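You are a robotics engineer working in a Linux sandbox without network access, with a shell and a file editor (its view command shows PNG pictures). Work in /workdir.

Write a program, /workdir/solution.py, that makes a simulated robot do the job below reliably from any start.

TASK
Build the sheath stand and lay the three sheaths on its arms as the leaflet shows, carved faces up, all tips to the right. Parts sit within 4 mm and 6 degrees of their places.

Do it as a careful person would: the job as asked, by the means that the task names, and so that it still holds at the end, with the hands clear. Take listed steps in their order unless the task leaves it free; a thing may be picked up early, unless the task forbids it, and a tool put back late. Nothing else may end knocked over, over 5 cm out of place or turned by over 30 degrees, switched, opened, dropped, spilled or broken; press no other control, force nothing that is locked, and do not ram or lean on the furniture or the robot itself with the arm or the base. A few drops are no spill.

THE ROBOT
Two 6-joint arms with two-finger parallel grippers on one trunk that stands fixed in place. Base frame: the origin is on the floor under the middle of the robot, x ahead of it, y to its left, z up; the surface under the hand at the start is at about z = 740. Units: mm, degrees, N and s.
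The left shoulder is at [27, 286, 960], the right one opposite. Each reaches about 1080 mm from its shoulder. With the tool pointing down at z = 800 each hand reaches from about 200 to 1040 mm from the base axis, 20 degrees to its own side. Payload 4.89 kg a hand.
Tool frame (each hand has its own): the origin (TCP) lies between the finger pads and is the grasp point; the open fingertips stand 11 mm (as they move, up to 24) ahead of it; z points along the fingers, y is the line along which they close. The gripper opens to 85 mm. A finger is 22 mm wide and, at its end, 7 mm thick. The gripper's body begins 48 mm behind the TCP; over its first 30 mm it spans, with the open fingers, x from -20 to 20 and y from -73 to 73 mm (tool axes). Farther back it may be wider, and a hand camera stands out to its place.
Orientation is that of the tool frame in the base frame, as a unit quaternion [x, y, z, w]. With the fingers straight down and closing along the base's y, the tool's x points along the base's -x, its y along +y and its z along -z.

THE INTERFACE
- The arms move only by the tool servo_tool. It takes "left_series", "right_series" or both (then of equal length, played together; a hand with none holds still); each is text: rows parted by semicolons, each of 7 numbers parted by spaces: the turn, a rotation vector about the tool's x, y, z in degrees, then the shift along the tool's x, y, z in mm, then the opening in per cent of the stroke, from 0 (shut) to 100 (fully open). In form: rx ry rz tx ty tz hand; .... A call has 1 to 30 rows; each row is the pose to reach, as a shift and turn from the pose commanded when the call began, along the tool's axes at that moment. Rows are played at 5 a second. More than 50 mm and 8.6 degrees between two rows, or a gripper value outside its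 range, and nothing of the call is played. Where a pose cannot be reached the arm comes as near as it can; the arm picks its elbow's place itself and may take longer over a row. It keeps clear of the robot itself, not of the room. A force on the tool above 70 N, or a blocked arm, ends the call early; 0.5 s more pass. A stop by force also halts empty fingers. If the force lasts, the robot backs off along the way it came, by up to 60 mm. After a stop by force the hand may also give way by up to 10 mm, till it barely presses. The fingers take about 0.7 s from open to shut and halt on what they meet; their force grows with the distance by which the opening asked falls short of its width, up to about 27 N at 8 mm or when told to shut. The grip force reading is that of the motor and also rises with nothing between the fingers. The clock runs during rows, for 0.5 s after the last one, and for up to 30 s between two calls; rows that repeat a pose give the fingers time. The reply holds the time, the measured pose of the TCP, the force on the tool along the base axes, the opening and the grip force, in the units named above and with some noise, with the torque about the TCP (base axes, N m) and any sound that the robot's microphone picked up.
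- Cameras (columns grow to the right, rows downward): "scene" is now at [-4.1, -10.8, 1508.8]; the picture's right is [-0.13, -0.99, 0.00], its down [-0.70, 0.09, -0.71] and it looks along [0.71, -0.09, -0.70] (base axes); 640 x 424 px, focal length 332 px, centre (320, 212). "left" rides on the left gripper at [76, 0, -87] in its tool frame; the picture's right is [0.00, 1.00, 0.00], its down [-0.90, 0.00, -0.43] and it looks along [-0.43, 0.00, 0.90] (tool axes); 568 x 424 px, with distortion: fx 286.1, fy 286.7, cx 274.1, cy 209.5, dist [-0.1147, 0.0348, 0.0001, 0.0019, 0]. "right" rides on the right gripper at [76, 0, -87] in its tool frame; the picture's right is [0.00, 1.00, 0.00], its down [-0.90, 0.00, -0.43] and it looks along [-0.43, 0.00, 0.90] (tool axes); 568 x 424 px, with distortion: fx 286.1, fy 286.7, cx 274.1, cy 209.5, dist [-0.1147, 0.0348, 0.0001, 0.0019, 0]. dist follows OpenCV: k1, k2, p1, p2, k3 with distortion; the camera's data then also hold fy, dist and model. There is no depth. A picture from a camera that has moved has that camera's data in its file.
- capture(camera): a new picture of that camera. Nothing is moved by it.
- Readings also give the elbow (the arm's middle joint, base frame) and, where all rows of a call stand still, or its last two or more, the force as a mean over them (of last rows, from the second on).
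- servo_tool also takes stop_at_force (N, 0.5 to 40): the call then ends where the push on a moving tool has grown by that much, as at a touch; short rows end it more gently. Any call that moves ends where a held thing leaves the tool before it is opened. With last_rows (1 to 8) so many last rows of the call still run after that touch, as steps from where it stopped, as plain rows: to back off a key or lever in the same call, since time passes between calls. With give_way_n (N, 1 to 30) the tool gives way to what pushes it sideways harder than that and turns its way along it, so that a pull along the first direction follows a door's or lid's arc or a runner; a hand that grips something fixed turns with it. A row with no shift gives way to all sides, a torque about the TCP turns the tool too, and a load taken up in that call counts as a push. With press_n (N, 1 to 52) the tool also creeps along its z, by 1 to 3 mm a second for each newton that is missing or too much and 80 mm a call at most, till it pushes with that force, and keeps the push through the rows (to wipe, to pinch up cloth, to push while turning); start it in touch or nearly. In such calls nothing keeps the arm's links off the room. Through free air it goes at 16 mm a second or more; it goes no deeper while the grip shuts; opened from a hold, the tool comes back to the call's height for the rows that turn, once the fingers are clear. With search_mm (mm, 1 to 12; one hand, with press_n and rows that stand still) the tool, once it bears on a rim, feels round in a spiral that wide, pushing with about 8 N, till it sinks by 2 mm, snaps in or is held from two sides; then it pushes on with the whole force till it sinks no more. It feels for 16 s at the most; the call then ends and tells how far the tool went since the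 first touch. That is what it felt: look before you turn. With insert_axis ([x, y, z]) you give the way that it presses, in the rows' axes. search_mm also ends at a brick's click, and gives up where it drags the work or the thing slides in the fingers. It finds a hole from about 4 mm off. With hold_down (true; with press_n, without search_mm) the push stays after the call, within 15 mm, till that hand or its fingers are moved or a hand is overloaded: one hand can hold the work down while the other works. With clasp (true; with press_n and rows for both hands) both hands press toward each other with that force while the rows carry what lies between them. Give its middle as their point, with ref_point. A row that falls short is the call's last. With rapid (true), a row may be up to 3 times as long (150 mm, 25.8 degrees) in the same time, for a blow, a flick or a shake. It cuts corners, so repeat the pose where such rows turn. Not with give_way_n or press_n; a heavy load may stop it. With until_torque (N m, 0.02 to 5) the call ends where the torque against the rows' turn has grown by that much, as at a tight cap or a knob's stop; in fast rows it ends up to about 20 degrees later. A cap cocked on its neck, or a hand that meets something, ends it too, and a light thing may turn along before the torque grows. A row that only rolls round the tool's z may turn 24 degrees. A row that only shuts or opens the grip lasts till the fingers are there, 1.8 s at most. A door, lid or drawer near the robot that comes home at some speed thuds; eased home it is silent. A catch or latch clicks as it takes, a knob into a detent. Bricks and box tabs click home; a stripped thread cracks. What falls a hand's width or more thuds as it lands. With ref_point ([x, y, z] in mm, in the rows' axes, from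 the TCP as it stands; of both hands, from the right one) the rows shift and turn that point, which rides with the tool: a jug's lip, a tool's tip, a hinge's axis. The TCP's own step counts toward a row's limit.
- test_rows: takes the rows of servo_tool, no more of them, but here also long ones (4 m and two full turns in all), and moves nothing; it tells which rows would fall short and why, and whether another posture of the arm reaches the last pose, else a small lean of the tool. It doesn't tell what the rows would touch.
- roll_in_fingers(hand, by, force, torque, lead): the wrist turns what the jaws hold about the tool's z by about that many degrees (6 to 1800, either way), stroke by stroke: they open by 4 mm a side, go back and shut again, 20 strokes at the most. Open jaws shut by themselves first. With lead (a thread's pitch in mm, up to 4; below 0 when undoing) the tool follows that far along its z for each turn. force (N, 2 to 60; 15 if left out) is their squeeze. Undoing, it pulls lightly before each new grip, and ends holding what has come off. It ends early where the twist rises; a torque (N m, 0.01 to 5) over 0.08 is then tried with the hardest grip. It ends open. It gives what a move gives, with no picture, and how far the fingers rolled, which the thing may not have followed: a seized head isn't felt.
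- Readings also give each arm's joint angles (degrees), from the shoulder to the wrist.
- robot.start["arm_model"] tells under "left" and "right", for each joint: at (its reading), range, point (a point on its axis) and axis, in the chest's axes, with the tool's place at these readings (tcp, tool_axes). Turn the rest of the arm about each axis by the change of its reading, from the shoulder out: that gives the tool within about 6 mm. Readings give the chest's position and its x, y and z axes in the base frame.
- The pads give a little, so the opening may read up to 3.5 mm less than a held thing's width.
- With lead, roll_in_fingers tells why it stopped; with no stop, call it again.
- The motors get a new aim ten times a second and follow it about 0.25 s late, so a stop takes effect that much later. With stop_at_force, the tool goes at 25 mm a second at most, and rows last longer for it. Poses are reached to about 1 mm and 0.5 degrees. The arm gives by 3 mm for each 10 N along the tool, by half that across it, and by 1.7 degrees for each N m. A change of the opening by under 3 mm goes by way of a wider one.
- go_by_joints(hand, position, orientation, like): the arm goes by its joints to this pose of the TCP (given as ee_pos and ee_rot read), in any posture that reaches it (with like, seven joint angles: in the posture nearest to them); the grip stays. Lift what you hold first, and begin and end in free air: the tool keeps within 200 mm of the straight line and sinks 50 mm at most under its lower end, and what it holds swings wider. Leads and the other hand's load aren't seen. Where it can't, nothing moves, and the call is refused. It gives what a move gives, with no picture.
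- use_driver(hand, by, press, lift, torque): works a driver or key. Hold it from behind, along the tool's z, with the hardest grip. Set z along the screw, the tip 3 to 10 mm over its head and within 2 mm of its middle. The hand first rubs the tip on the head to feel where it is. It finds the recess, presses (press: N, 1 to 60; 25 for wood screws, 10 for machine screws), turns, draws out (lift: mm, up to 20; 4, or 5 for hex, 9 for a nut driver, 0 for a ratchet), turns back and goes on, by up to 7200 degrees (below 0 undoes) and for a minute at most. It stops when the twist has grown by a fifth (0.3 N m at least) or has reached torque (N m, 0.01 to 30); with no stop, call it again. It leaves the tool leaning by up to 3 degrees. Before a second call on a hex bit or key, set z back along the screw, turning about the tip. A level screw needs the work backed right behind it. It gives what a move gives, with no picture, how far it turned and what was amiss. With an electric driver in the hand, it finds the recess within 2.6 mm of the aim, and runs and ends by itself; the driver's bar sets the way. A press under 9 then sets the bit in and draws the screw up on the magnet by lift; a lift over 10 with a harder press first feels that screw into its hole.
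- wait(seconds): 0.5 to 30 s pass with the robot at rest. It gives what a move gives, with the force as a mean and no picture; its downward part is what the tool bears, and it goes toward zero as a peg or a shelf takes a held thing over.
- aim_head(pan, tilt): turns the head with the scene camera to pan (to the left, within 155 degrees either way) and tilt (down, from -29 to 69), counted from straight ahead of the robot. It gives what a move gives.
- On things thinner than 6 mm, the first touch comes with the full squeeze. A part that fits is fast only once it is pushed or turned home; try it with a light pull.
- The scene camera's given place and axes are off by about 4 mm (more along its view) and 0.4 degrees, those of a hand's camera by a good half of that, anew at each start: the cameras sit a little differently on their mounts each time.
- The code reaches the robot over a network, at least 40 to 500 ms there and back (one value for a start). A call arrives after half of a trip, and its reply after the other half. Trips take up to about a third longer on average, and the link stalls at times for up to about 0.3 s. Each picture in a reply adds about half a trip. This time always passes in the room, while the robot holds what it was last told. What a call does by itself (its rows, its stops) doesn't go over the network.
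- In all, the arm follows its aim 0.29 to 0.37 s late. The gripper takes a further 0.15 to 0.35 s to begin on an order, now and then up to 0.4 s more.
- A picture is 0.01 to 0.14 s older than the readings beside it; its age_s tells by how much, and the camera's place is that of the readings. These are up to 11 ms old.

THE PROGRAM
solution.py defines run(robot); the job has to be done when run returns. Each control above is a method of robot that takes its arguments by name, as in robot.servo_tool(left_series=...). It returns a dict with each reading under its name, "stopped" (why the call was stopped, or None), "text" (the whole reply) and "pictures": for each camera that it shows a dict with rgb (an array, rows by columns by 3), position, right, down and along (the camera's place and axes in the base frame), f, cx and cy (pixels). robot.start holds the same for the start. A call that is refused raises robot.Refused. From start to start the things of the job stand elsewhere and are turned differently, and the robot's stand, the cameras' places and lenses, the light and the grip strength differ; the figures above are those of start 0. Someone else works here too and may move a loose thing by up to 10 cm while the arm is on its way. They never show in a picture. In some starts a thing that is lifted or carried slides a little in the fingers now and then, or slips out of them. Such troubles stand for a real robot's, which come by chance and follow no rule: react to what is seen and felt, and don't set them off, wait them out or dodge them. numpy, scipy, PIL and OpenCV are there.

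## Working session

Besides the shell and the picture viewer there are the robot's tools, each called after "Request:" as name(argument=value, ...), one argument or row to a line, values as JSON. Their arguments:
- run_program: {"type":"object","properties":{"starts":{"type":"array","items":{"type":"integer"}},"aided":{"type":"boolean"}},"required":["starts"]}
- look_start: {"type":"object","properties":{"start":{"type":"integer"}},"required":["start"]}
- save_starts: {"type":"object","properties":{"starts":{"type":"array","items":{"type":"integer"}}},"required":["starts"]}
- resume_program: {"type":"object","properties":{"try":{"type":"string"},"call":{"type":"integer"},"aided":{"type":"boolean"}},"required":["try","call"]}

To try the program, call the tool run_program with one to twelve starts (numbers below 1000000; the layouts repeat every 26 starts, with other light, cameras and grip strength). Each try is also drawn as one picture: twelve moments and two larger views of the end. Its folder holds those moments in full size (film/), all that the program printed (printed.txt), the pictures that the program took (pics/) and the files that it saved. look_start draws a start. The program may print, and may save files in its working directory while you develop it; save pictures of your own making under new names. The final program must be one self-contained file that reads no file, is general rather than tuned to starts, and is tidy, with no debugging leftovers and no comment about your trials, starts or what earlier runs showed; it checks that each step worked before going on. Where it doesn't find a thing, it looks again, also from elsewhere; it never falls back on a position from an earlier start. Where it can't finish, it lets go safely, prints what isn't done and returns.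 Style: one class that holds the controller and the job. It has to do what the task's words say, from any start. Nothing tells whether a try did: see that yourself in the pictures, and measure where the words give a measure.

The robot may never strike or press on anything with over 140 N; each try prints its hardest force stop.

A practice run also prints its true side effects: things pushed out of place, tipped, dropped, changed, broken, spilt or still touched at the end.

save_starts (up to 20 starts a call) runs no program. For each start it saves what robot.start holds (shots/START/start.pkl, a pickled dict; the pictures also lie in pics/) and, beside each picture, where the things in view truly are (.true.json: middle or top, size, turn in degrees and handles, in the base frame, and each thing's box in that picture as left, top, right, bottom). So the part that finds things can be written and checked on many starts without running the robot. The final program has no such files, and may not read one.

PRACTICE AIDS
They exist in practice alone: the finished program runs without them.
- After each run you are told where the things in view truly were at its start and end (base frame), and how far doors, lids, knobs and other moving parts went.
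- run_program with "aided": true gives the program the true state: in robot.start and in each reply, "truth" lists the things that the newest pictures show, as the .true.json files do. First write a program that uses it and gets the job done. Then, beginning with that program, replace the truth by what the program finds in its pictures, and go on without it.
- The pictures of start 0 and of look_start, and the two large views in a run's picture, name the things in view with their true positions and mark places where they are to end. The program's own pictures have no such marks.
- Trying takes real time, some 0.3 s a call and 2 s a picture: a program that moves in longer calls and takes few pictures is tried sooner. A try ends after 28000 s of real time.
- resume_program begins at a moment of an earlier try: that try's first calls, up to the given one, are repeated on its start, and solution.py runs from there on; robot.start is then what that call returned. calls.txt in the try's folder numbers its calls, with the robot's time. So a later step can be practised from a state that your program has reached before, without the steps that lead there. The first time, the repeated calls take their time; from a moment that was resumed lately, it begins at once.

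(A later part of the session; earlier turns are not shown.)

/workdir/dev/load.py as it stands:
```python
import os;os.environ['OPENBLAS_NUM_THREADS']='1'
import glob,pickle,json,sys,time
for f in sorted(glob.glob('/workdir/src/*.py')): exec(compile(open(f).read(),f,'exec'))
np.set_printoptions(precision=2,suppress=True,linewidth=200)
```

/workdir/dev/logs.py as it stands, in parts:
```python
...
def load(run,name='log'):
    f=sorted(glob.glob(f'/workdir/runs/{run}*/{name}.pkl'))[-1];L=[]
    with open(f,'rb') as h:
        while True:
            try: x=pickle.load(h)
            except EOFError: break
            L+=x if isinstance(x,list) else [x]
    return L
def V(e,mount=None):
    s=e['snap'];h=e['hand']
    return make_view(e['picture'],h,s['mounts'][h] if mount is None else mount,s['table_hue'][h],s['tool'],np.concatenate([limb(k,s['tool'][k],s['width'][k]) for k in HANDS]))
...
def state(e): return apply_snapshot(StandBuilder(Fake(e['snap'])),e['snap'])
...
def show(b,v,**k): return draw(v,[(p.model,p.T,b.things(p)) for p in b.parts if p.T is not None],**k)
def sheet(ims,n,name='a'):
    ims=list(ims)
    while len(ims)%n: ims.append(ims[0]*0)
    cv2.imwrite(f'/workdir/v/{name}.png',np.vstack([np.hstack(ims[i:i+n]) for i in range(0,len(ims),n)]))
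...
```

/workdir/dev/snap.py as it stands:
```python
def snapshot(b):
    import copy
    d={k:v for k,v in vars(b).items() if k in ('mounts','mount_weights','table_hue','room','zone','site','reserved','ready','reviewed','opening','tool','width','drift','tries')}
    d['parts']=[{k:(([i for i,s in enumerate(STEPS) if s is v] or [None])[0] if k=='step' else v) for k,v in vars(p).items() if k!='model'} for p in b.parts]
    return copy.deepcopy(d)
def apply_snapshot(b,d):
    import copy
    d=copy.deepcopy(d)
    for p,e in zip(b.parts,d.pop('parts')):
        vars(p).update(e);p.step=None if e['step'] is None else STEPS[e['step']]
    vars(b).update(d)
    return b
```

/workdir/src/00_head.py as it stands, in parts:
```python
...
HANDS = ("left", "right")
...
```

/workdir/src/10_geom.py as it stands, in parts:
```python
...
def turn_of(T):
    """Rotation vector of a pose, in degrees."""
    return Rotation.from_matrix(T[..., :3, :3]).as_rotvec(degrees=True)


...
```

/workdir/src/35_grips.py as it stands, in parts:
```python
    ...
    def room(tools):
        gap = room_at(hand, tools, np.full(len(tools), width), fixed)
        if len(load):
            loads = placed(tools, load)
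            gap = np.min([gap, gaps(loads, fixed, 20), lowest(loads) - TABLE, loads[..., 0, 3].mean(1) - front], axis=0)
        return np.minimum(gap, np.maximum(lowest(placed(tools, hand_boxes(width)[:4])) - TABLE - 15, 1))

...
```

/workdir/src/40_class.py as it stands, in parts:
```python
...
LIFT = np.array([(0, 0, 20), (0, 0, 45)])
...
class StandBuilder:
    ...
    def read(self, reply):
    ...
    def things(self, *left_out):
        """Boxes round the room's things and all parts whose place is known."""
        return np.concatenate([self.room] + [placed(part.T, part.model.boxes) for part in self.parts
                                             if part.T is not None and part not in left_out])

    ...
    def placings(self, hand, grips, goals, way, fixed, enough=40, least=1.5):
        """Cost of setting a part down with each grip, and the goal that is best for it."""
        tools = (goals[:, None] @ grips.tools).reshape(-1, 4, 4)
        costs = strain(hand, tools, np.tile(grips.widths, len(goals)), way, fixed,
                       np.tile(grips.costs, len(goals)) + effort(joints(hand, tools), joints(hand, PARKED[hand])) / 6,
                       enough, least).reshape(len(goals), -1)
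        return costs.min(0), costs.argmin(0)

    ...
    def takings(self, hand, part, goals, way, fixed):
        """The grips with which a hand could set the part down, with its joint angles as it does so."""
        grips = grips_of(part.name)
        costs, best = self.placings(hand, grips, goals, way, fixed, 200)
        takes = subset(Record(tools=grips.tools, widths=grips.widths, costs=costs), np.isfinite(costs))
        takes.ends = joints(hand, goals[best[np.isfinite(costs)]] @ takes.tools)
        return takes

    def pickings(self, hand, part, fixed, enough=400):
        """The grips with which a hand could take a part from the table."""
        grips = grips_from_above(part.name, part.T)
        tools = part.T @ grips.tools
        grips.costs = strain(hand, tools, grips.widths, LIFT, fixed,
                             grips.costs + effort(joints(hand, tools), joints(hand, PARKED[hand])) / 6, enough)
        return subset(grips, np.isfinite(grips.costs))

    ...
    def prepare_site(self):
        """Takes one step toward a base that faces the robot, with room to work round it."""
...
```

View /workdir/runs/017_start31/film.png

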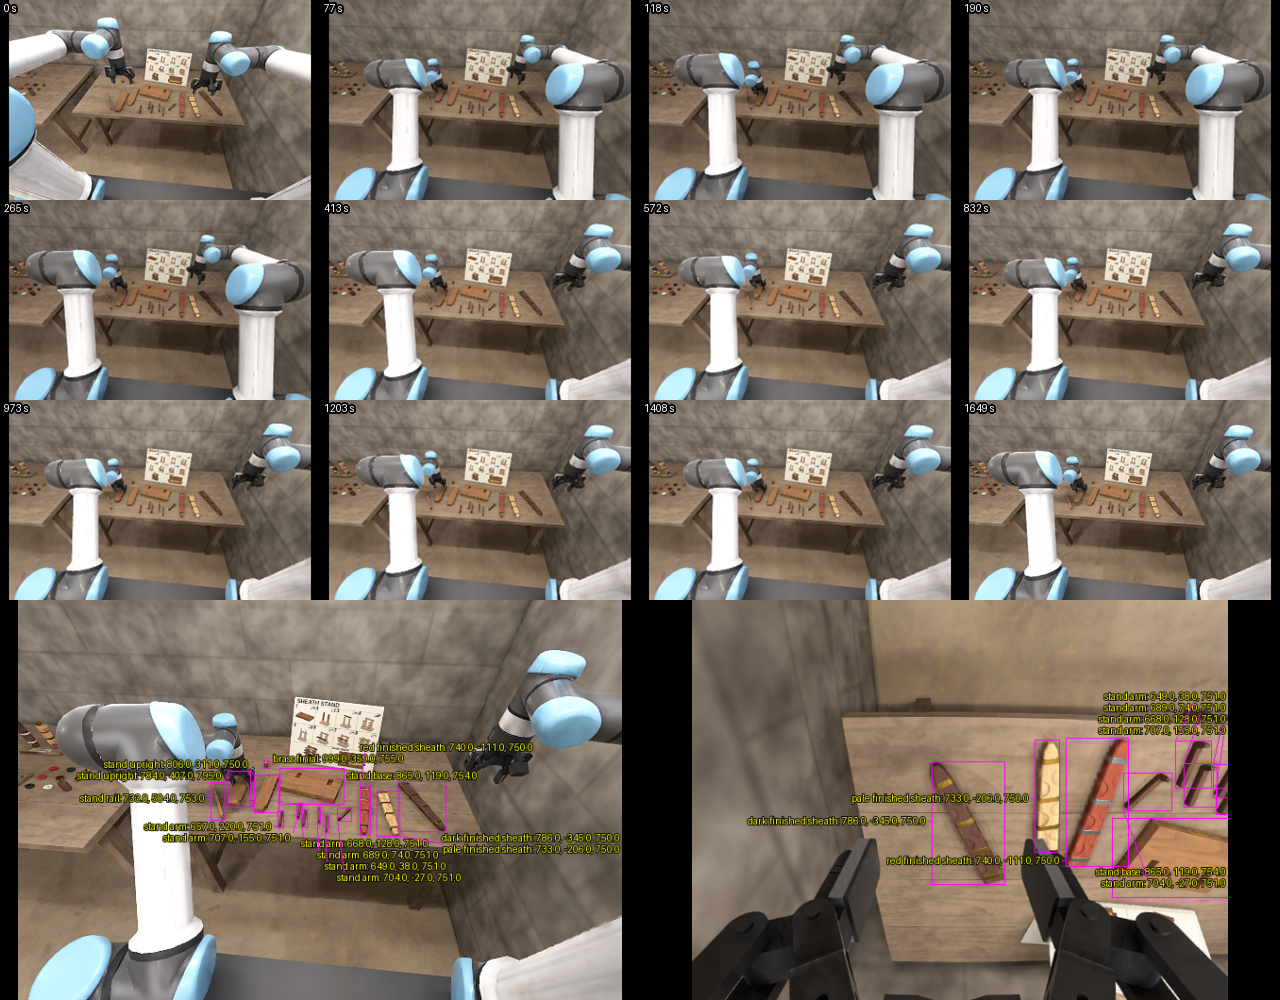

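```bash
cd /workdir && cat > t.py <<'EOF'
exec(open('/workdir/dev/logs.py').read())
M=load('017_start38','marks');print([(m['call'],m['v']) for m in M[:5]])
b=state(M[1]);print(b.base.T[:3,3],turn_of(b.base.T),b.zone,b.room[:,:,3])
def sd(part,goals):
    print(part.name,part.T[:3,3],turn_of(part.T));print(goals[:,:3,3],turn_of(goals))
    for h in HANDS:
        g=b.pickings(h,part,b.things(part));c=b.placings(h,g,goals,LIFT,b.things(part))[0] if len(g.costs) else np.array([])
        t=b.takings(h,part,goals,LIFT,b.things(part))
        print(h,'picks',len(g.costs),'direct',np.isfinite(c).sum(),'takes',len(t.costs),t.costs.min() if len(t.costs) else None)
b.set_down=sd
b.prepare_site();print(b.site[:3,3],turn_of(b.site))
for p in b.parts: print(p.name,p.T[:3,3],turn_of(p.T))
EOF
python3 t.py
```

```text
[(0, 0), (16, 8), (20, 8), (34, 14), (50, 20)]
[930.24  27.08 754.  ] [  0.    -0.   104.08] ((np.float64(602.5), np.float64(-512.5)), (np.float64(1067.5), np.float64(527.5))) [[1136.73    8.1   875.88]
 [ 500.   -830.   1000.  ]
 [1000.   1116.25  525.  ]]
upright [722.05 219.65 750.  ] [ 3.06 89.97 -3.06]
[[852.5 512.5 750. ]
 [852.5 512.5 750. ]
 [877.5 512.5 750. ]
 [877.5 512.5 750. ]
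 [877.5 512.5 750. ]
 [877.5 512.5 750. ]
 [827.5 512.5 750. ]
 [827.5 512.5 750. ]
 [877.5 487.5 750. ]
 [877.5 487.5 750. ]
 [902.5 512.5 750. ]
 [902.5 512.5 750. ]] [[-23.51 -87.75 -23.51]
 [110.4  -29.58 110.4 ]
 [-23.51 -87.75 -23.51]
 [-46.72 -80.93 -46.72]
 [ 90.73 -52.38  90.73]
 [110.4  -29.58 110.4 ]
 [-23.51 -87.75 -23.51]
 [110.4  -29.58 110.4 ]
 [110.4  -29.58 110.4 ]
 [-23.51 -87.75 -23.51]
 [-23.51 -87.75 -23.51]
 [110.4  -29.58 110.4 ]]
left picks 63 direct 0 takes 0 None
right picks 58 direct 0 takes 0 None
[830. 100. 754.] [ -0.  -0. -90.]
base [930.24  27.08 754.  ] [  0.    -0.   104.08]
upright [722.05 219.65 750.  ] [ 3.06 89.97 -3.06]
upright [746.05 322.56 750.01] [-122.51   -9.8  -122.51]
rail [745.4  402.26 753.  ] [   0.    -0.  -174.8]
arm [752.59 136.29 751.5 ] [ -0.    0.  -84.8]
arm [769.24   8.26 751.5 ] [   0.      0.   -120.86]
arm [625.07 128.99 751.5 ] [ -0.     0.   -79.77]
arm [726.77 -52.08 751.5 ] [  -0.     -0.   -106.65]
arm [630.49   8.42 751.5 ] [  0.    0.  163.5]
arm [ 734.27 -169.19  751.5 ] [  0.     0.   173.88]
finial [960.11 367.12 754.5 ] [  0.     0.   107.23]
finial [742.97 481.98 754.5 ] [ -0.     0.   -91.55]
dark sheath [ 883.13 -457.18  750.  ] [  0.     0.   -35.21]
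red sheath [ 894.74 -201.04  750.  ] [  0.     0.   179.38]
pale sheath [ 762.87 -272.07  750.  ] [  0.    -0.   179.95]
```

```bash
cd /workdir && grep -n "" runs/017_start46/printed.txt | sed -n '1,30p;100,175p' | cut -c1-200
```

```text
1:survey [28s c16 v8 cpu56] missing [] mounts [-0.48 -0.75 -3.97 -0.04 -0.07 -0.21] [ 1.76 -1.82  1.98  0.11  0.03 -0.02] leaflet [1166.69   36.58  875.88]
2:SET DOWN arm [28s c16 v8 cpu60]
3:  close left arm [64s c18 v9 cpu61] grip [  0.   -10.    14.55] [ 0. -0. -1.] [1. 0. 0.] 0.79/0.4 0.68/0.7 0.83/0.5 0.80/1.0 0.82/1.0
4:        truth-mine [-0.07 -0.28 -0.5 ] tilt 0
5:     width 9.8 want 10 F [0.4, -0.3, 0.4]
6:   LOST arm [77s c24 v9 cpu61] 0.79/0.4 0.68/0.7 0.83/0.5 0.80/1.0 0.82/1.0
7:!!! [77s c24 v9 cpu61] the arm slipped out of the left hand ['advance', 'prepare_site', 'put_aside', 'set_down', 'set_down', 'travel', 'follow', 'servo'] 0.79/0.4 0.68/0.7 0.83/0.5 0.80/1.0 0.82/1.0
8:Trouble: the arm slipped out of the left hand
9:SLIDE [-31.59   2.15  -4.28] left [90s c30 v10 cpu68]
10:  close left base [105s c33 v11 cpu69] grip [-105.2    26.16   20.41] [ 0.    0.17 -0.98] [-1.  0.  0.] 0.85/0.6 0.77/1.0
11:        truth-mine [-0.69  0.17 -0.  ] tilt 0
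12:     width 39.7 want 39.6 F [1.1, -2.1, 0.4]
13:   slid to [922.59 100.6  753.53] [  0.08  -0.15 -79.81] wanted [920. 100. 754.] [  0.    -0.01 -80.  ] 0.83/0.7 0.84/0.4 0.75/1.0
14:        truth-mine [-1.59 -0.6   0.47] tilt 0
15:MOUNT upright [-75.  28. 107.] [120s c41 v12 cpu70]
16:  close left upright [124s c43 v13 cpu71] grip [-14.4    0.     8.32] [ 0.87  0.   -0.5 ] [0. 1. 0.] 0.80/0.6 0.85/0.8 0.93/0.4 0.81/1.0 0.81/1.0 0.38/0.6
17:        truth-mine [-0.16  0.26 -0.01] tilt 90
18:     width 54.1 want 54 F [0.1, -0.7, -0.4]
19:     hold True 0.75 moved [ 0.61  0.03 -0.66] [ 0.02  0.01 -0.2 ]
20:   align [144s c51 v15 cpu73] 0.75/0.8 0.83/0.6 part [-0.04  3.06 34.21] [-0.03 -0.17 -0.  ]
21:        truth-mine [-0.06  0.47  0.24] tilt 0
22:     push 23.3 went 22.8  F [-0.7, -0.9, -0.8]
23:     hold True 0.74 moved [-0.81 -0.03  0.38] [ 0.   -0.45  0.05]
24:   align [153s c56 v17 cpu74] 0.77/0.8 0.79/0.5 part [-0.77  0.07  0.74] [-0.03 -0.3   0.02]
25:        truth-mine [ 0.23  0.21 -0.28] tilt 0
26:   inspect [158s c60 v19 cpu74] 0.80/0.9
27:      upright True [ 0.14 -0.04  0.04] [-0.09  0.08  0.03]
28:        truth-mine [0.07 0.19 0.42] tilt 0 true off seat [-0.37 -0.49  0.  ] dyaw 0.0
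29:MOUNT upright [ 75.  28. 107.] [158s c60 v19 cpu74]
30:  close left upright [164s c62 v20 cpu75] grip [ 11.6   0.  -15. ] [-1.  0. -0.] [ 0. -1.  0.] 0.81/1.0 0.91/0.6
100:        truth-mine [ 0.09 -0.32  0.86] tilt 1
101:   inspect [400s c173 v56 cpu106] 0.77/0.7
102:      arm True [ 0.29  1.6  -1.01] [ 1.74 -1.6  -0.1 ]
103:        truth-mine [-0.29 -0.69  1.61] tilt 2 true off seat [ 0.33  0.96 -0.6 ] dyaw 1.0
104:MOUNT arm [ 75.  -21.3 120.6] [400s c173 v56 cpu106]
105:  close right arm [405s c175 v57 cpu107] grip [  0.   -18.16  16.83] [ 0.    0.34 -0.94] [-1.  0.  0.] 0.84/0.4 0.68/1.0 0.56/0.7 0.51/1.0 0.60/0.5 0.70/0.3
106:        truth-mine [ 0.94  0.74 -0.5 ] tilt 0
107:     width 9.8 want 10 F [0.1, 0.4, 0.5]
108:     hold True 0.67 moved [-0.01 -0.38 -0.29] [-0.41  0.01  0.03]
109:   align [423s c184 v59 cpu111] 0.68/0.7 0.68/0.5 part [ -0.7  -36.96  -1.14] [-0.26  0.1  -0.04]
110:        truth-mine [ 0.41 -0.11 -0.18] tilt 0
111:     push 24.6 went 26.0  F [0.0, 1.8, 0.5]
112:     hold True 0.68 moved [ 0.02  0.13 -0.3 ] [-0.08 -0.    0.03]
113:   align [431s c188 v61 cpu112] 0.69/0.5 0.68/0.4 part [0.7  2.28 0.37] [-0.05  0.44  0.24]
114:        truth-mine [-0.26  0.4   0.04] tilt 0
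115:   inspect [437s c192 v63 cpu113] 0.73/0.8
116:      arm True [ 0.17  1.02 -0.84] [ 1.04 -0.41  0.68]
117:        truth-mine [0.35 0.04 0.89] tilt 2 true off seat [ 0.77  1.85 -0.6 ] dyaw 1.0
118:MOUNT arm [-75.  -21.3 175.6] [437s c192 v63 cpu113]
119:  close left arm [446s c195 v64 cpu114] grip [  0.   -13.82  16.08] [ 0.    0.17 -0.98] [-1.  0.  0.] 0.77/1.0 0.54/1.0 0.71/0.7
120:        truth-mine [ 1.24  0.59 -0.5 ] tilt 0
121:     width 9.9 want 10 F [-1.0, 0.3, -0.4]
122:     hold True 0.70 moved [ 0.1  0.3 -0.8] [ 0.1  -0.01 -0.01]
123:   align [463s c203 v66 cpu117] 0.72/0.8 0.71/0.6 part [ -0.09 -35.04  -1.09] [ 0.4  -0.56 -0.14]
124:        truth-mine [ 0.38 -0.18  0.93] tilt 1
125:     push 25.3 went 24.4  F [0.1, -0.9, 0.3]
126:     hold True 0.66 moved [-0.05  0.28  0.19] [ 0.29 -0.   -0.05]
127:   align [471s c207 v68 cpu117] 0.69/0.5 0.72/0.5 part [0.49 1.58 0.1 ] [0.4  0.12 0.74]
128:        truth-mine [ 0.39 -0.34  0.73] tilt 0
129:   inspect [476s c211 v70 cpu118] 0.80/0.8
130:      arm True [-0.23  1.11 -1.11] [ 1.57 -0.68  0.67]
131:        truth-mine [-0.2  -0.81  0.61] tilt 2 true off seat [ 0.16 -0.03 -1.6 ] dyaw 1.0
132:MOUNT arm [ 75.  -21.3 175.6] [476s c211 v70 cpu118]
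133:  close left arm [490s c213 v71 cpu126] grip [21.04 15.   -5.6 ] [-1.  0.  0.] [ 0.  0. -1.] 0.83/0.3 0.40/1.0
134:        truth-mine [4.84 1.56 6.  ] tilt 0
135:     width 9.8 want 12 F [-0.3, 0.3, -0.3]
136:     hold True 0.44 moved [-10.52 -10.33   0.01] [ 0.   -0.   -5.23]
137:  close right arm [514s c223 v73 cpu150] grip [  0.   -32.55  -5.6 ] [0. 1. 0.] [-1.  0.  0.] 0.17/0.5 0.18/0.5 0.17/0.4 0.16/0.5 0.20/0.5 0.16/0.6
138:        truth-mine [15.5   8.51 12.02] tilt 23
139:     push 27.9 went 9.4 STOP F [0.0, 0.5, 0.4]
140:!!! [544s c227 v73 cpu150] the fingers met something on their way to the arm ['advance', 'mount', 'mount', 'fetch', 'hand_over', 'close_on', 'close_on'] 0.17/0.5 0.18/0.5 0.17/0.4 0.16/0.5 0.20/0.
141:Trouble: the fingers met something on their way to the arm
142:MOUNT arm [ 75.  -21.3 175.6] [551s c229 v73 cpu150]
143:     hold True 0.46 moved [3.48 4.32 0.07] [-0.08 -0.01  1.18]
144:  close right arm [558s c233 v75 cpu165] grip [  0.   -32.36  -3.42] [ 0.    0.98 -0.17] [-1.  0.  0.] 0.13/0.6 0.22/0.7 0.27/0.7 0.24/0.9 0.32/0.9 0.19/0.9
145:        truth-mine [12.02  6.07  8.53] tilt 27
146:     push 29.3 went 5.0 STOP F [-1.7, -0.4, 0.2]
147:!!! [578s c236 v75 cpu165] the fingers met something on their way to the arm ['advance', 'mount', 'mount', 'fetch', 'hand_over', 'close_on', 'close_on'] 0.13/0.6 0.22/0.7 0.27/0.7 0.24/0.9 0.32/0.
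148:Trouble: the fingers met something on their way to the arm
149:SET DOWN arm [585s c238 v75 cpu165]
150:MOUNT arm [ 75.  -21.3 175.6] [585s c238 v75 cpu165]
151:     hold True 0.52 moved [ -0.02 -18.71  -0.  ] [ 0.04 -0.01  2.01]
152:  close right arm [592s c242 v77 cpu184] grip [  0.   -32.36  -3.42] [ 0.    0.98 -0.17] [-1.  0.  0.] 0.13/0.5 0.21/0.7 0.23/0.6 0.20/0.8 0.20/0.8 0.17/0.8
153:     push 28.5 went 22.4 STOP F [-1.1, -1.7, 0.2]
154:!!! [619s c246 v77 cpu184] the fingers met something on their way to the arm ['advance', 'mount', 'mount', 'fetch', 'hand_over', 'close_on', 'close_on'] 0.13/0.5 0.21/0.7 0.23/0.6 0.20/0.8 0.20/0.
155:Trouble: the fingers met something on their way to the arm
156:SET DOWN arm [626s c248 v77 cpu185]
157:MOUNT arm [ 75.  -21.3 175.6] [626s c248 v77 cpu185]
158:     hold True 0.44 moved [ 0.7  -3.18  0.07] [-0.01 -0.01 -6.43]
159:  close right arm [633s c252 v79 cpu211] grip [  0.   -29.61   2.47] [ 0.    0.77 -0.64] [-1.  0.  0.] 0.16/0.6 0.22/0.8 0.26/0.7 0.25/0.9 0.37/0.9 0.37/0.9
160:     push 29.0 went 23.9 STOP F [-1.0, -0.4, 0.7]
161:!!! [665s c255 v79 cpu211] the fingers met something on their way to the arm ['advance', 'mount', 'mount', 'fetch', 'hand_over', 'close_on', 'close_on'] 0.16/0.6 0.22/0.8 0.26/0.7 0.25/0.9 0.37/0.
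162:Trouble: the fingers met something on their way to the arm
163:SET DOWN arm [672s c257 v79 cpu211]
164:MOUNT arm [ 75.  -21.3 175.6] [672s c257 v79 cpu211]
165:     hold True 0.49 moved [ 0.72  1.3  -0.  ] [ 0.07 -0.   -1.19]
166:  close right arm [678s c261 v81 cpu214] grip [  0.   -30.87   0.67] [ 0.    0.87 -0.5 ] [-1.  0.  0.] 0.18/0.8 0.52/1.0 0.47/1.0 0.42/0.9 0.45/1.0 0.37/0.8
167:     push 27.5 went 22.6 STOP F [-0.7, -0.8, 0.3]
168:!!! [690s c266 v81 cpu214] the fingers met something on their way to the arm ['advance', 'mount', 'mount', 'fetch', 'hand_over', 'close_on', 'close_on'] 0.18/0.8 0.52/1.0 0.47/1.0 0.42/0.9 0.45/1.
169:Trouble: the fingers met something on their way to the arm
170:SET DOWN arm [697s c268 v81 cpu214]
171:MOUNT arm [ 75.  -21.3 175.6] [697s c268 v81 cpu214]
172:     hold True 0.53 moved [-0.57 -1.43 -0.04] [0.1  0.01 0.78]
173:  close right arm [703s c272 v83 cpu216] grip [  0.   -30.87   0.67] [ 0.    0.87 -0.5 ] [-1.  0.  0.] 0.18/0.9 0.58/1.0 0.47/1.0 0.47/0.9 0.53/1.0 0.36/0.9
174:     push 27.5 went 23.8 STOP F [-0.3, -1.2, 0.9]
175:!!! [712s c275 v83 cpu216] the fingers met something on their way to the arm ['advance', 'mount', 'mount', 'fetch', 'hand_over', 'close_on', 'close_on'] 0.18/0.9 0.58/1.0 0.47/1.0 0.47/0.9 0.53/1.
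```

```bash
cd /workdir && grep -h -A2 "  close " runs/01[5-7]*/printed.txt | awk '/close/{k=$3; if($4=="sheath")k="sheath"} /width/{print k,$4,$2-$4}' | python3 -c "
import sys,collections,numpy as np
D=collections.defaultdict(list)
for l in sys.stdin:
    k,w,d=l.split();D[(k,round(float(w)) if k!='sheath' or float(w)<20 else 'y')].append(float(d))
for k,v in D.items(): print(k,len(v),np.round(np.percentile(v,[0,5,50,95,100]),1))
"
cat > t.py <<'EOF'
exec(open('/workdir/dev/logs.py').read())
L=load('017_start46')
ims=[]
for k in (9,70,71,72):
    e=L[k];b=state(e);v=V(e);ims.append(show(b,v,scale=1.5) if 0 else cv2.resize(show(b,v),None,fx=.6,fy=.6,interpolation=cv2.INTER_AREA))
    print(k,e['hand'],[(t['centre'],t['yaw'],t['tilt']) for t in e['truth'] if 'arm' in t['name'] and t['centre'][2]<770], [(p.T[:3,3],turn_of(p.T)) for p in b.parts if p.name=='arm' and p.T is not None and p.step is None])
sheet(ims,2)
EOF
python3 t.py
```

```text
('arm', 10) 107 [-0.4 -0.3  0.   0.3  0.4]
('base', 40) 15 [-0.2 -0.2  0.   0.2  0.2]
('upright', 54) 97 [-0.3 -0.2  0.   0.2  0.3]
('upright', 20) 15 [-0.1 -0.   0.   0.2  0.2]
('rail', 12) 15 [-0.2 -0.2  0.1  0.1  0.2]
('rail', 26) 6 [-0.2 -0.2 -0.   0.1  0.1]
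('finial', 22) 36 [-1.1 -0.9 -0.5 -0.2 -0.2]
('sheath', 'y') 40 [0.6 0.6 0.8 1.4 1.7]
('sheath', 19) 39 [0.6 0.8 1.1 1.2 1.5]
('arm', 12) 2 [-2.2 -2.1 -1.   0.1  0.2]
9 right [([718.0, 240.0, 751.0], -120.0, 0), ([694.0, 168.0, 751.0], -111.0, 0), ([765.0, 135.0, 751.0], 24.0, 0), ([649.0, 44.0, 751.0], 17.0, 0), ([797.0, 47.0, 751.0], -61.0, 0), ([732.0, -29.0, 751.0], -87.0, 0)] [(array([732.73, -29.23, 751.5 ]), array([ -0.  ,   0.  , -86.52])), (array([718.02, 239.5 , 751.5 ]), array([   0.  ,   -0.  , -119.01])), (array([796.3,  46.8, 751.5]), array([ -0.  ,   0.  , -60.54])), (array([693.78, 167.9 , 751.5 ]), array([   0.  ,    0.  , -110.64])), (array([649.12,  44.04, 751.5 ]), array([ 0.  ,  0.  , 16.53]))]
70 left [([765.0, 135.0, 751.0], 24.0, 0)] [(array([760.16, 133.44, 745.  ]), array([ 18.42, -88.62,  18.42]))]
71 left [] [(array([704.24, 230.85, 882.05]), array([-26.16, -67.8 ,  -9.95]))]
72 right [] [(array([704.24, 230.85, 882.05]), array([-26.16, -67.8 ,  -9.95]))]
```

View /workdir/v/a.png

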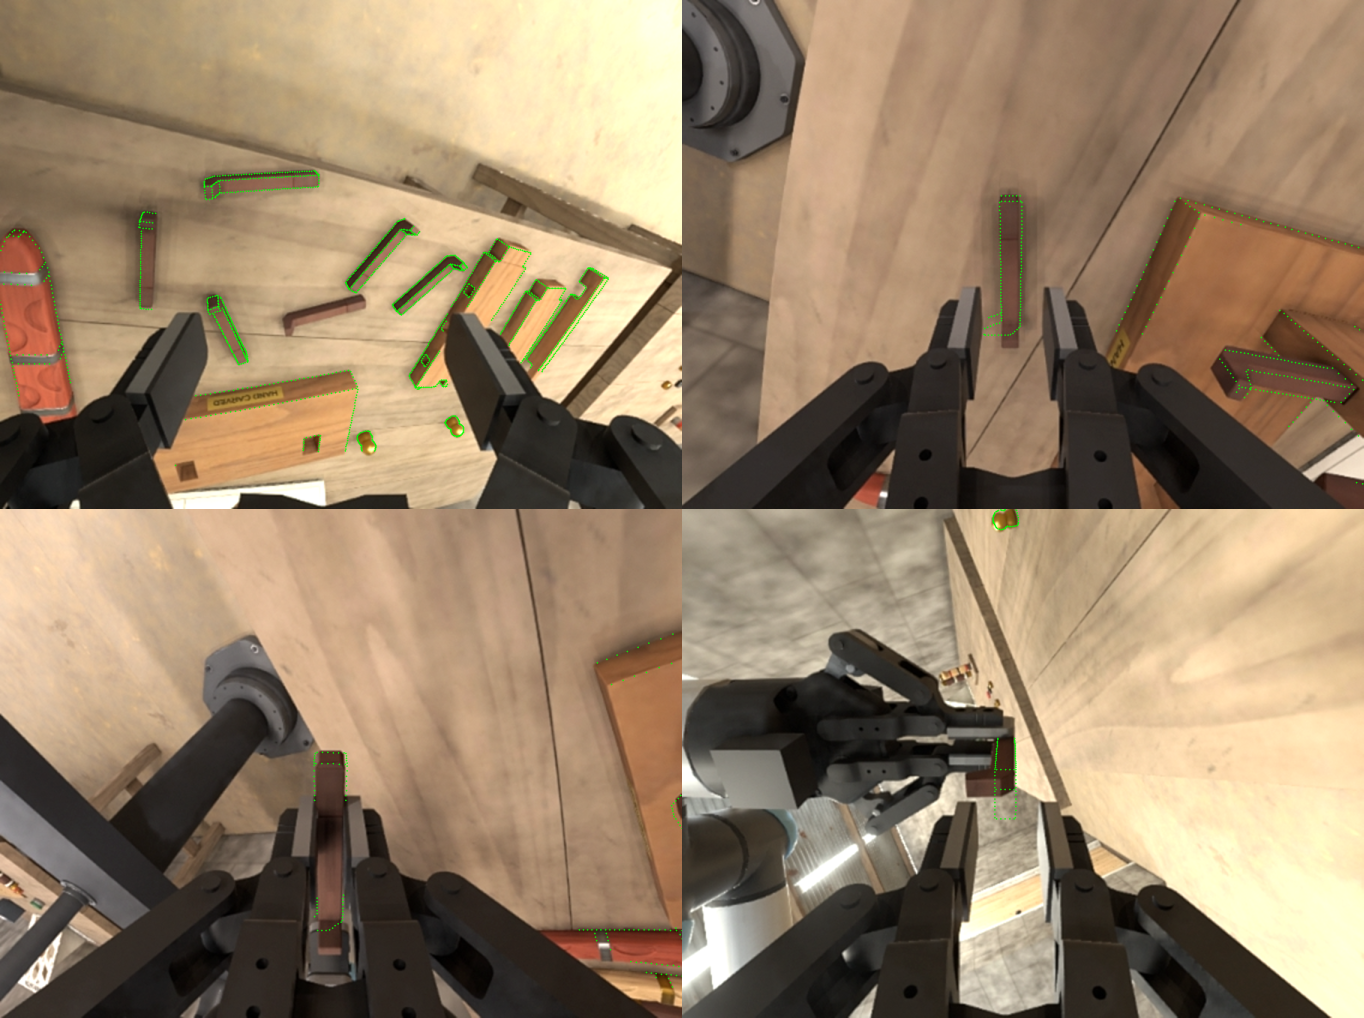

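```bash
cd /workdir && grep -n -B8 -A3 "LOST finial" runs/017_start37/printed.txt | cut -c1-200; sed -n '258,268p' runs/017_start37/calls.txt | cut -c1-400; cat > t.py <<'EOF'
exec(open('/workdir/dev/logs.py').read())
L=load('017_start37')
for k in (83,84,85,86,87):
    e=L[k];print(k,e['t'],e['call'],e['hand'],{h:T[:3,3] for h,T in e['snap']['tool'].items()},[(t['centre'],t['tilt']) for t in e['truth'] if 'finial' in t['name']])
b=state(L[84]);print(b.zone,b.base.T[:3,3],turn_of(b.base.T))
EOF
python3 t.py
```

```text
156-        truth-mine [-0.62  0.03 -0.06] tilt 1
157-   inspect [506s c256 v84 cpu147] 0.50/1.0 0.37/0.9 0.21/1.0 0.21/1.0 0.30/0.8 0.49/1.0
158-      finial True [0.05 0.12 0.29] [-0.12  0.77  0.34]
159-        truth-mine [-0.34  0.29 -0.12] tilt 0 true off seat [0.27 0.31 0.3 ] dyaw 50.0
160-MOUNT finial [ 75.   16.  223.7] [506s c256 v84 cpu147]
161-  close left finial [510s c258 v85 cpu148] grip [ 3.89  6.74 13.48] [-0.25 -0.43 -0.87] [ 0.87 -0.5   0.  ] 0.69/1.0
162-        truth-mine [-0.07  0.15  0.5 ] tilt 0
163-     width 21.1 want 22 F [-0.6, 0.5, 0.1]
164:   LOST finial [525s c264 v85 cpu149] 0.69/1.0
165-!!! [525s c264 v85 cpu149] the finial slipped out of the left hand ['advance', 'mount', 'mount', 'travel', 'follow', 'servo'] 0.69/1.0
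166-Trouble: the finial slipped out of the left hand
167-!!! [626s c313 v108 cpu185] the finial was not found ['advance', 'look_around'] 0.47/0.6
258 510.5 s capture
259 512.6 s servo_tool
260 514.8 s servo_tool
261 516.1 s servo_tool
262 517.6 s servo_tool
263 522.3 s servo_tool
264 525.4 s servo_tool
265 526.7 s servo_tool
266 529.9 s servo_tool
267 531.4 s servo_tool
268 537.2 s servo_tool
83 505.8 256 right {'left': array([ 853. ,  107.8, 1046.8]), 'right': array([ 885.2,    2.3, 1043.8])} [([876.0, 95.0, 978.0], 0), ([976.0, 270.0, 755.0], 0)]
84 510.4 258 left {'left': array([942.8, 288.1, 818.8]), 'right': array([ 885.2,    2.4, 1043.7])} [([876.0, 95.0, 978.0], 0), ([976.0, 270.0, 755.0], 0)]
85 537.2 269 right {'left': array([ 562.7,  379.1, 1080.3]), 'right': array([824.8, 173.7, 910.8])} [([876.0, 95.0, 978.0], 0), ([480.0, -699.0, 11.0], 90)]
86 542.6 271 left {'left': array([904.6, 207. , 852.7]), 'right': array([824.9, 173. , 911.3])} [([876.0, 95.0, 978.0], 0), ([480.0, -699.0, 11.0], 90)]
87 546.8 273 right {'left': array([904.8, 206.8, 853. ]), 'right': array([809.3,  35. , 941.6])} [([876.0, 95.0, 978.0], 0), ([480.0, -699.0, 11.0], 90)]
((np.float64(602.5), np.float64(-485.5)), (np.float64(1067.5), np.float64(554.5))) [860.89  19.17 753.97] [  0.11   0.03 -89.12]
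```

```bash
cd /workdir && grep -n -B3 -A8 "arm False" runs/017_start27/printed.txt | cut -c1-170 | head -70; grep -n -B12 -A22 "not seen where" runs/017_start27/printed.txt | cut -c1-170 | head -60
```

```text
(no output)
```

```bash
cd /workdir && ls runs | tail -14; grep -n -B3 -A8 "arm False" runs/017_start29/printed.txt | cut -c1-170 | head -70; grep -n -B12 -A22 "not seen where" runs/017_start29/printed.txt | cut -c1-170 | head -60
```

```text
016_start6
016_start9
017_start27
017_start29
017_start31
017_start33
017_start34
017_start36
017_start37
017_start38
017_start42
017_start46
017_start47
017_start51
292-        truth-mine [ 0.75  0.24 -0.98] tilt 2 true off seat [ 1.   1.3 -1.6] dyaw 0.0
293-      arm True [ 0.68  0.66 -1.49] [ 1.33 -0.93 -2.35]
294-        truth-mine [ 0.23  0.39 -0.86] tilt 2 true off seat [-1.   0.3 -1.6] dyaw -2.0
295:      arm False [ 3.88  0.69 -0.26] [ 1.53 -0.6  -2.66]
296-        truth-mine [ 0.57  2.35 -1.23] tilt 2 true off seat [ 1.   1.3 -1.6] dyaw 0.0
297-      arm True [ 0.69  0.8  -1.59] [ 1.15 -0.53 -2.79]
298-        truth-mine [ 0.03  0.08 -0.83] tilt 2 true off seat [-1.   0.3 -1.6] dyaw -2.0
299-      finial True [-0.11  0.63 -0.12] [0.29 0.49 0.23]
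300-        truth-mine [ 0.36 -0.53 -1.05] tilt 0 true off seat [ 1.   1.  -0.7] dyaw 116.0
301-      finial True [ 0.41  0.03 -0.25] [ 0.37  0.1  -0.31]
302-        truth-mine [ 0.5  -0.91 -0.7 ] tilt 0 true off seat [1.  0.  0.3] dyaw 113.0
303-      dark sheath True [ 0.71  1.42 -0.08  0.71  1.35  0.08] [0.78 0.18 0.13]
--
324-        truth-mine [ 0.35  0.05 -0.82] tilt 2 true off seat [ 1.   1.3 -1.6] dyaw 0.0
325-      arm True [ 0.75  0.81 -1.56] [ 1.89  0.75 -2.44]
326-        truth-mine [ 0.06  0.69 -0.59] tilt 2 true off seat [-1.   0.3 -1.6] dyaw -2.0
327:      arm False [ 4.02  0.74 -0.17] [ 1.88 -0.28 -2.7 ]
328-        truth-mine [ 0.13  2.37 -1.18] tilt 2 true off seat [ 1.   1.3 -1.6] dyaw 0.0
329-      arm True [ 0.68  0.88 -1.47] [ 1.59 -0.58 -2.64]
330-        truth-mine [-0.08  0.28 -0.78] tilt 2 true off seat [-1.   0.3 -1.6] dyaw -2.0
331-      finial True [ 0.17  0.35 -0.1 ] [0.04 0.39 0.03]
332-        truth-mine [ 0.21 -0.4  -1.06] tilt 0 true off seat [ 1.   1.  -0.7] dyaw 116.0
333-      finial True [0.58 0.19 0.03] [ 0.45 -0.06 -0.14]
334-        truth-mine [ 0.3  -0.65 -0.97] tilt 0 true off seat [1.  0.  0.3] dyaw 113.0
335-      dark sheath True [ 0.7   1.24 -0.    0.7   1.4   0.14] [0.72 0.19 0.16]
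53-   inspect [255s c98 v33 cpu127] 0.82/0.8
54-      upright True [ 1.39 -0.18 -0.02] [ 0.08  0.23 -0.66]
55-        truth-mine [-0.31 -0.56 -1.26] tilt 0 true off seat [0. 0. 0.] dyaw 0.0
56-MOUNT rail [  0.   42.1 195.7] [255s c98 v33 cpu127]
57-  close left rail [262s c100 v34 cpu131] grip [ 8.81  0.   15.25] [-0.5   0.   -0.87] [ 0. -1.  0.] 0.86/1.0
58-        truth-mine [-1.14 -0.16 -0.  ] tilt 0
59-     width 12.1 want 12 F [0.2, 0.2, 0.6]
60-     hold True 0.77 moved [ 1.92  0.05 -1.26] [-0.01  0.07  0.07]
61-  close right rail [283s c109 v36 cpu132] grip [-32.08  11.79   0.  ] [ 0.17 -0.98  0.  ] [ 0.  0. -1.] 0.77/0.9
62-        truth-mine [-0.05  0.2   1.36] tilt 20
63-     width 26.0 want 26 F [0.4, 0.9, 1.4]
64-     hold True 0.56 moved [-0.22 -2.3  -0.15] [-0.06 -0.33 -0.48]
65:!!! [302s c118 v38 cpu139] the upright is not seen where it should be ['advance', 'mount', 'mount', 'align', 'align'] 0.77/1.0 0.53/0.3 0.79/0.7 0.60/0.4
66:Trouble: the upright is not seen where it should be
67-MOUNT rail [  0.   42.1 195.7] [310s c120 v38 cpu139]
68-     hold True 0.73 moved [ 0.13  0.63 -0.06] [-0.06  0.02  0.46]
69-   align [317s c124 v40 cpu142] 0.73/0.7 0.62/0.7 0.45/0.5 part [-1.86  0.47 40.15] [   0.44    0.1  -179.24]
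70-        truth-mine [-1.92  0.48  0.25] tilt 1
71-     push 29.2 went 3.5 STOP F [0.1, 0.1, 0.4]
72-     push 28.6 went 3.2 STOP F [0.4, -0.1, 0.2]
73-     hold True 0.72 moved [ 0.1  -0.32 -0.09] [-0.08 -0.01  0.23]
74-   align [331s c135 v42 cpu143] 0.76/0.6 0.73/0.6 0.48/0.5 part [ 0.46  1.87 30.1 ] [  0.39  -0.   179.9 ]
75-        truth-mine [-1.77 -0.06  0.28] tilt 1
76-     push 30.3 went 5.0 STOP F [0.3, 0.8, 0.3]
77-     push 29.9 went 4.3 STOP F [0.5, -0.7, 0.4]
78-     hold True 0.78 moved [-0.15 -0.54 -0.05] [-0.08  0.1  -0.1 ]
79-   align [348s c148 v44 cpu144] 0.79/0.6 0.73/0.6 0.45/0.5 part [ 1.42  0.56 28.99] [ -0.11  -0.89 179.7 ]
80-        truth-mine [-2.51  0.92  0.38] tilt 0
81-     push 29.4 went 4.0 STOP F [-0.3, -0.5, 1.9]
82-     push 29.3 went 4.1 STOP F [-0.5, 0.3, 1.6]
83-     hold True 0.79 moved [ 0.02 -0.07 -0.08] [-0.08  0.07 -0.03]
84-   align [366s c162 v46 cpu145] 0.81/0.6 0.74/0.6 0.46/0.5 part [-0.37 -0.04 29.06] [   0.13    0.21 -179.93]
85-        truth-mine [-2.03  0.16  1.31] tilt 1
86-     push 29.9 went 17.7 STOP F [-0.1, 0.1, 0.2]
87-     push 5.5 went 5.2  F [-0.8, 0.6, -0.8]
88-     rocked [ 0.33 -0.33  6.99] None
```

```bash
cd /workdir && sed -n '275,400p' runs/017_start29/printed.txt | cut -c1-190; cat > t.py <<'EOF'
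exec(open('/workdir/dev/logs.py').read())
L=load('017_start29')
ims=[]
for k in (36,37,38,39):
    e=L[k];b=state(L[k+2 if k>37 else k]);v=V(e);ims.append(cv2.resize(show(b,v),None,fx=.6,fy=.6,interpolation=cv2.INTER_AREA))
sheet(ims,2)
EOF
python3 t.py
```

```text
   align [996s c466 v136 cpu290] 0.67/0.8 part [0.34 6.49 4.53] [-17.54  -0.     0.74]
        truth-mine [-0.3  -0.65  0.48] tilt 17
   inspect [1001s c470 v138 cpu291] 0.66/0.9
      pale sheath True [ 0.51  0.42 -0.23  0.51  0.55 -0.22] [0.86 0.29 0.06]
        truth-mine [-0.42 -0.64  0.21] tilt 2 true off seat [1.  0.  0.8] dyaw 0.0
   inspect [1019s c476 v140 cpu297] 0.45/0.9 0.58/0.9 0.58/0.9 0.57/0.9 0.27/0.9 0.28/0.9
      upright True [ 0.83 -0.58 -0.01] [0.03 0.05 0.22]
        truth-mine [ 0.86  0.07 -0.48] tilt 0 true off seat [1. 1. 0.] dyaw 0.0
      upright True [-0.09 -0.15 -0.03] [-0.07  0.11 -0.29]
        truth-mine [ 0.57 -0.79 -1.24] tilt 0 true off seat [1. 0. 0.] dyaw -1.0
      rail True [ 0.31 -0.12 -0.26  0.31 -0.15 -0.23] [-0.87 -0.32  0.23]
        truth-mine [-0.03 -0.87 -0.31] tilt 0 true off seat [ 1.  -0.1  0.3] dyaw 179.0
      arm True [ 0.3   0.08 -0.31] [ 2.52  0.89 -0.85]
        truth-mine [ 0.15  0.97 -0.81] tilt 2 true off seat [ 0.   0.3 -1.6] dyaw -1.0
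      arm True [ 0.67  0.98 -0.59] [ 2.82  0.1  -0.54]
        truth-mine [ 0.04  0.28 -1.22] tilt 2 true off seat [ 0.   0.3 -1.6] dyaw 0.0
      arm True [ 0.34  0.48 -0.6 ] [ 1.29 -0.21  0.52]
        truth-mine [ 0.75  0.24 -0.98] tilt 2 true off seat [ 1.   1.3 -1.6] dyaw 0.0
      arm True [ 0.68  0.66 -1.49] [ 1.33 -0.93 -2.35]
        truth-mine [ 0.23  0.39 -0.86] tilt 2 true off seat [-1.   0.3 -1.6] dyaw -2.0
      arm False [ 3.88  0.69 -0.26] [ 1.53 -0.6  -2.66]
        truth-mine [ 0.57  2.35 -1.23] tilt 2 true off seat [ 1.   1.3 -1.6] dyaw 0.0
      arm True [ 0.69  0.8  -1.59] [ 1.15 -0.53 -2.79]
        truth-mine [ 0.03  0.08 -0.83] tilt 2 true off seat [-1.   0.3 -1.6] dyaw -2.0
      finial True [-0.11  0.63 -0.12] [0.29 0.49 0.23]
        truth-mine [ 0.36 -0.53 -1.05] tilt 0 true off seat [ 1.   1.  -0.7] dyaw 116.0
      finial True [ 0.41  0.03 -0.25] [ 0.37  0.1  -0.31]
        truth-mine [ 0.5  -0.91 -0.7 ] tilt 0 true off seat [1.  0.  0.3] dyaw 113.0
      dark sheath True [ 0.71  1.42 -0.08  0.71  1.35  0.08] [0.78 0.18 0.13]
        truth-mine [ 0.83 -0.   -0.06] tilt 2 true off seat [1.  2.  0.8] dyaw 0.0
      red sheath True [ 0.94 -0.33  0.14  0.93  0.79  0.16] [0.02 0.28 1.07]
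        truth-mine [-0.01  0.02 -0.21] tilt 2 true off seat [1.  0.  0.8] dyaw 1.0
      pale sheath True [0.4  0.38 0.23 0.4  0.24 0.28] [1.34 0.26 0.14]
        truth-mine [-0.1  -0.72 -0.32] tilt 2 true off seat [1.  0.  0.8] dyaw 0.0
   inspect [1039s c482 v142 cpu299] 0.63/0.3
      arm True [ 0.33  0.79 -0.96] [ 2.3  -0.31  0.9 ]
        truth-mine [-0.15 -0.34 -0.19] tilt 2 true off seat [ 1.   1.3 -1.6] dyaw 0.0
   inspect [1057s c488 v144 cpu306] 0.55/0.9 0.59/0.9 0.59/0.9 0.59/1.0 0.27/0.9 0.31/1.0
      upright True [ 0.73 -0.17 -0.02] [0.03 0.04 0.24]
        truth-mine [ 0.45 -0.04 -0.48] tilt 0 true off seat [1. 1. 0.] dyaw 0.0
      upright True [ 0.11 -0.11 -0.03] [-0.07  0.08 -0.23]
        truth-mine [ 0.52 -0.62 -1.23] tilt 0 true off seat [1. 0. 0.] dyaw -1.0
      rail True [ 0.09 -0.43 -0.37  0.09 -0.74 -0.39] [-0.7  -0.28 -0.11]
        truth-mine [-0.7  -0.67 -0.17] tilt 0 true off seat [ 1.  -0.1  0.3] dyaw 179.0
      arm True [ 0.3  -0.02 -0.2 ] [ 2.69  0.22 -0.87]
        truth-mine [-0.16  0.85 -0.84] tilt 2 true off seat [ 0.   0.3 -1.6] dyaw -1.0
      arm True [ 0.59  1.01 -1.4 ] [ 1.23 -0.7  -0.71]
        truth-mine [-0.09  0.33 -0.99] tilt 2 true off seat [ 0.   0.3 -1.6] dyaw 0.0
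      arm True [ 0.19  0.48 -0.58] [ 1.74 -0.15  0.67]
        truth-mine [ 0.35  0.05 -0.82] tilt 2 true off seat [ 1.   1.3 -1.6] dyaw 0.0
      arm True [ 0.75  0.81 -1.56] [ 1.89  0.75 -2.44]
        truth-mine [ 0.06  0.69 -0.59] tilt 2 true off seat [-1.   0.3 -1.6] dyaw -2.0
      arm False [ 4.02  0.74 -0.17] [ 1.88 -0.28 -2.7 ]
        truth-mine [ 0.13  2.37 -1.18] tilt 2 true off seat [ 1.   1.3 -1.6] dyaw 0.0
      arm True [ 0.68  0.88 -1.47] [ 1.59 -0.58 -2.64]
        truth-mine [-0.08  0.28 -0.78] tilt 2 true off seat [-1.   0.3 -1.6] dyaw -2.0
      finial True [ 0.17  0.35 -0.1 ] [0.04 0.39 0.03]
        truth-mine [ 0.21 -0.4  -1.06] tilt 0 true off seat [ 1.   1.  -0.7] dyaw 116.0
      finial True [0.58 0.19 0.03] [ 0.45 -0.06 -0.14]
        truth-mine [ 0.3  -0.65 -0.97] tilt 0 true off seat [1.  0.  0.3] dyaw 113.0
      dark sheath True [ 0.7   1.24 -0.    0.7   1.4   0.14] [0.72 0.19 0.16]
        truth-mine [ 0.67  0.08 -0.12] tilt 2 true off seat [1.  2.  0.8] dyaw 0.0
      red sheath True [ 1.   -0.54  0.12  0.99  0.74  0.18] [0.4  0.26 1.05]
        truth-mine [-0.11  0.13 -0.2 ] tilt 2 true off seat [1.  0.  0.8] dyaw 1.0
      pale sheath True [0.57 0.21 0.25 0.57 0.2  0.33] [1.52 0.24 0.1 ]
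        truth-mine [-0.21 -0.53 -0.34] tilt 2 true off seat [1.  0.  0.8] dyaw 0.0
   inspect [1077s c494 v146 cpu308] 0.63/0.3
      arm True [ 0.67  0.71 -1.29] [ 2.21 -0.77  0.87]
        truth-mine [-0.12 -0.44  0.09] tilt 2 true off seat [ 1.   1.3 -1.6] dyaw 0.0
   inspect [1096s c500 v148 cpu315] 0.44/0.9 0.59/0.9 0.59/0.9 0.58/0.9 0.27/0.9 0.23/0.9
      upright True [ 0.94 -0.08 -0.02] [0.06 0.02 0.1 ]
        truth-mine [ 0.4   0.16 -0.47] tilt 0 true off seat [1. 1. 0.] dyaw 0.0
      upright True [ 0.12 -0.01 -0.03] [-0.05  0.11 -0.33]
        truth-mine [ 0.44 -0.57 -1.24] tilt 0 true off seat [1. 0. 0.] dyaw -1.0
      rail True [ 0.11 -0.28 -0.52  0.11 -0.52 -0.59] [-0.79 -0.24 -0.05]
        truth-mine [-0.54 -0.54 -0.01] tilt 0 true off seat [ 1.  -0.1  0.3] dyaw 179.0
      arm True [ 0.4  -0.14 -0.69] [ 2.32  0.39 -1.  ]
        truth-mine [-0.14  1.05 -0.47] tilt 2 true off seat [ 0.   0.3 -1.6] dyaw -1.0
      arm True [ 0.65  0.91 -0.91] [ 2.64  0.11 -0.51]
        truth-mine [-0.04  0.47 -0.95] tilt 2 true off seat [ 0.   0.3 -1.6] dyaw 0.0
      arm True [ 0.26  0.44 -0.92] [1.38 0.5  0.49]
        truth-mine [ 0.33  0.21 -0.59] tilt 2 true off seat [ 1.   1.3 -1.6] dyaw 0.0
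      arm True [ 0.6   0.7  -2.09] [ 0.51 -1.2  -2.2 ]
        truth-mine [ 0.05  0.55 -0.55] tilt 2 true off seat [-1.   0.3 -1.6] dyaw -2.0
      arm True [ 0.63  0.43 -1.54] [0.41 0.46 0.24]
        truth-mine [ 0.39  0.22 -0.34] tilt 2 true off seat [ 1.   1.3 -1.6] dyaw 0.0
      arm True [ 0.51  0.76 -1.83] [ 1.1  -0.72 -2.51]
        truth-mine [-0.02  0.19 -0.6 ] tilt 2 true off seat [-1.   0.3 -1.6] dyaw -2.0
      finial True [ 0.03  0.48 -0.29] [ 0.51  0.33 -0.08]
        truth-mine [ 0.14 -0.41 -0.87] tilt 0 true off seat [ 1.   1.  -0.7] dyaw 116.0
      finial True [ 0.51  0.12 -0.26] [ 0.42  0.3  -0.33]
        truth-mine [ 0.33 -0.58 -0.69] tilt 0 true off seat [1.  0.  0.3] dyaw 113.0
      dark sheath True [ 0.81  1.05 -0.13  0.81  1.19  0.03] [0.72 0.18 0.15]
        truth-mine [0.79 0.19 0.02] tilt 2 true off seat [1.  2.  0.8] dyaw 0.0
      red sheath True [ 1.12 -0.62  0.03  1.11  0.64  0.08] [0.02 0.26 1.05]
        truth-mine [-0.07  0.26 -0.09] tilt 2 true off seat [1.  0.  0.8] dyaw 1.0
      pale sheath True [0.58 0.13 0.12 0.58 0.12 0.18] [1.55 0.26 0.12]
        truth-mine [-0.17 -0.5  -0.18] tilt 2 true off seat [1.  0.  0.8] dyaw 0.0
The stand is built.
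```

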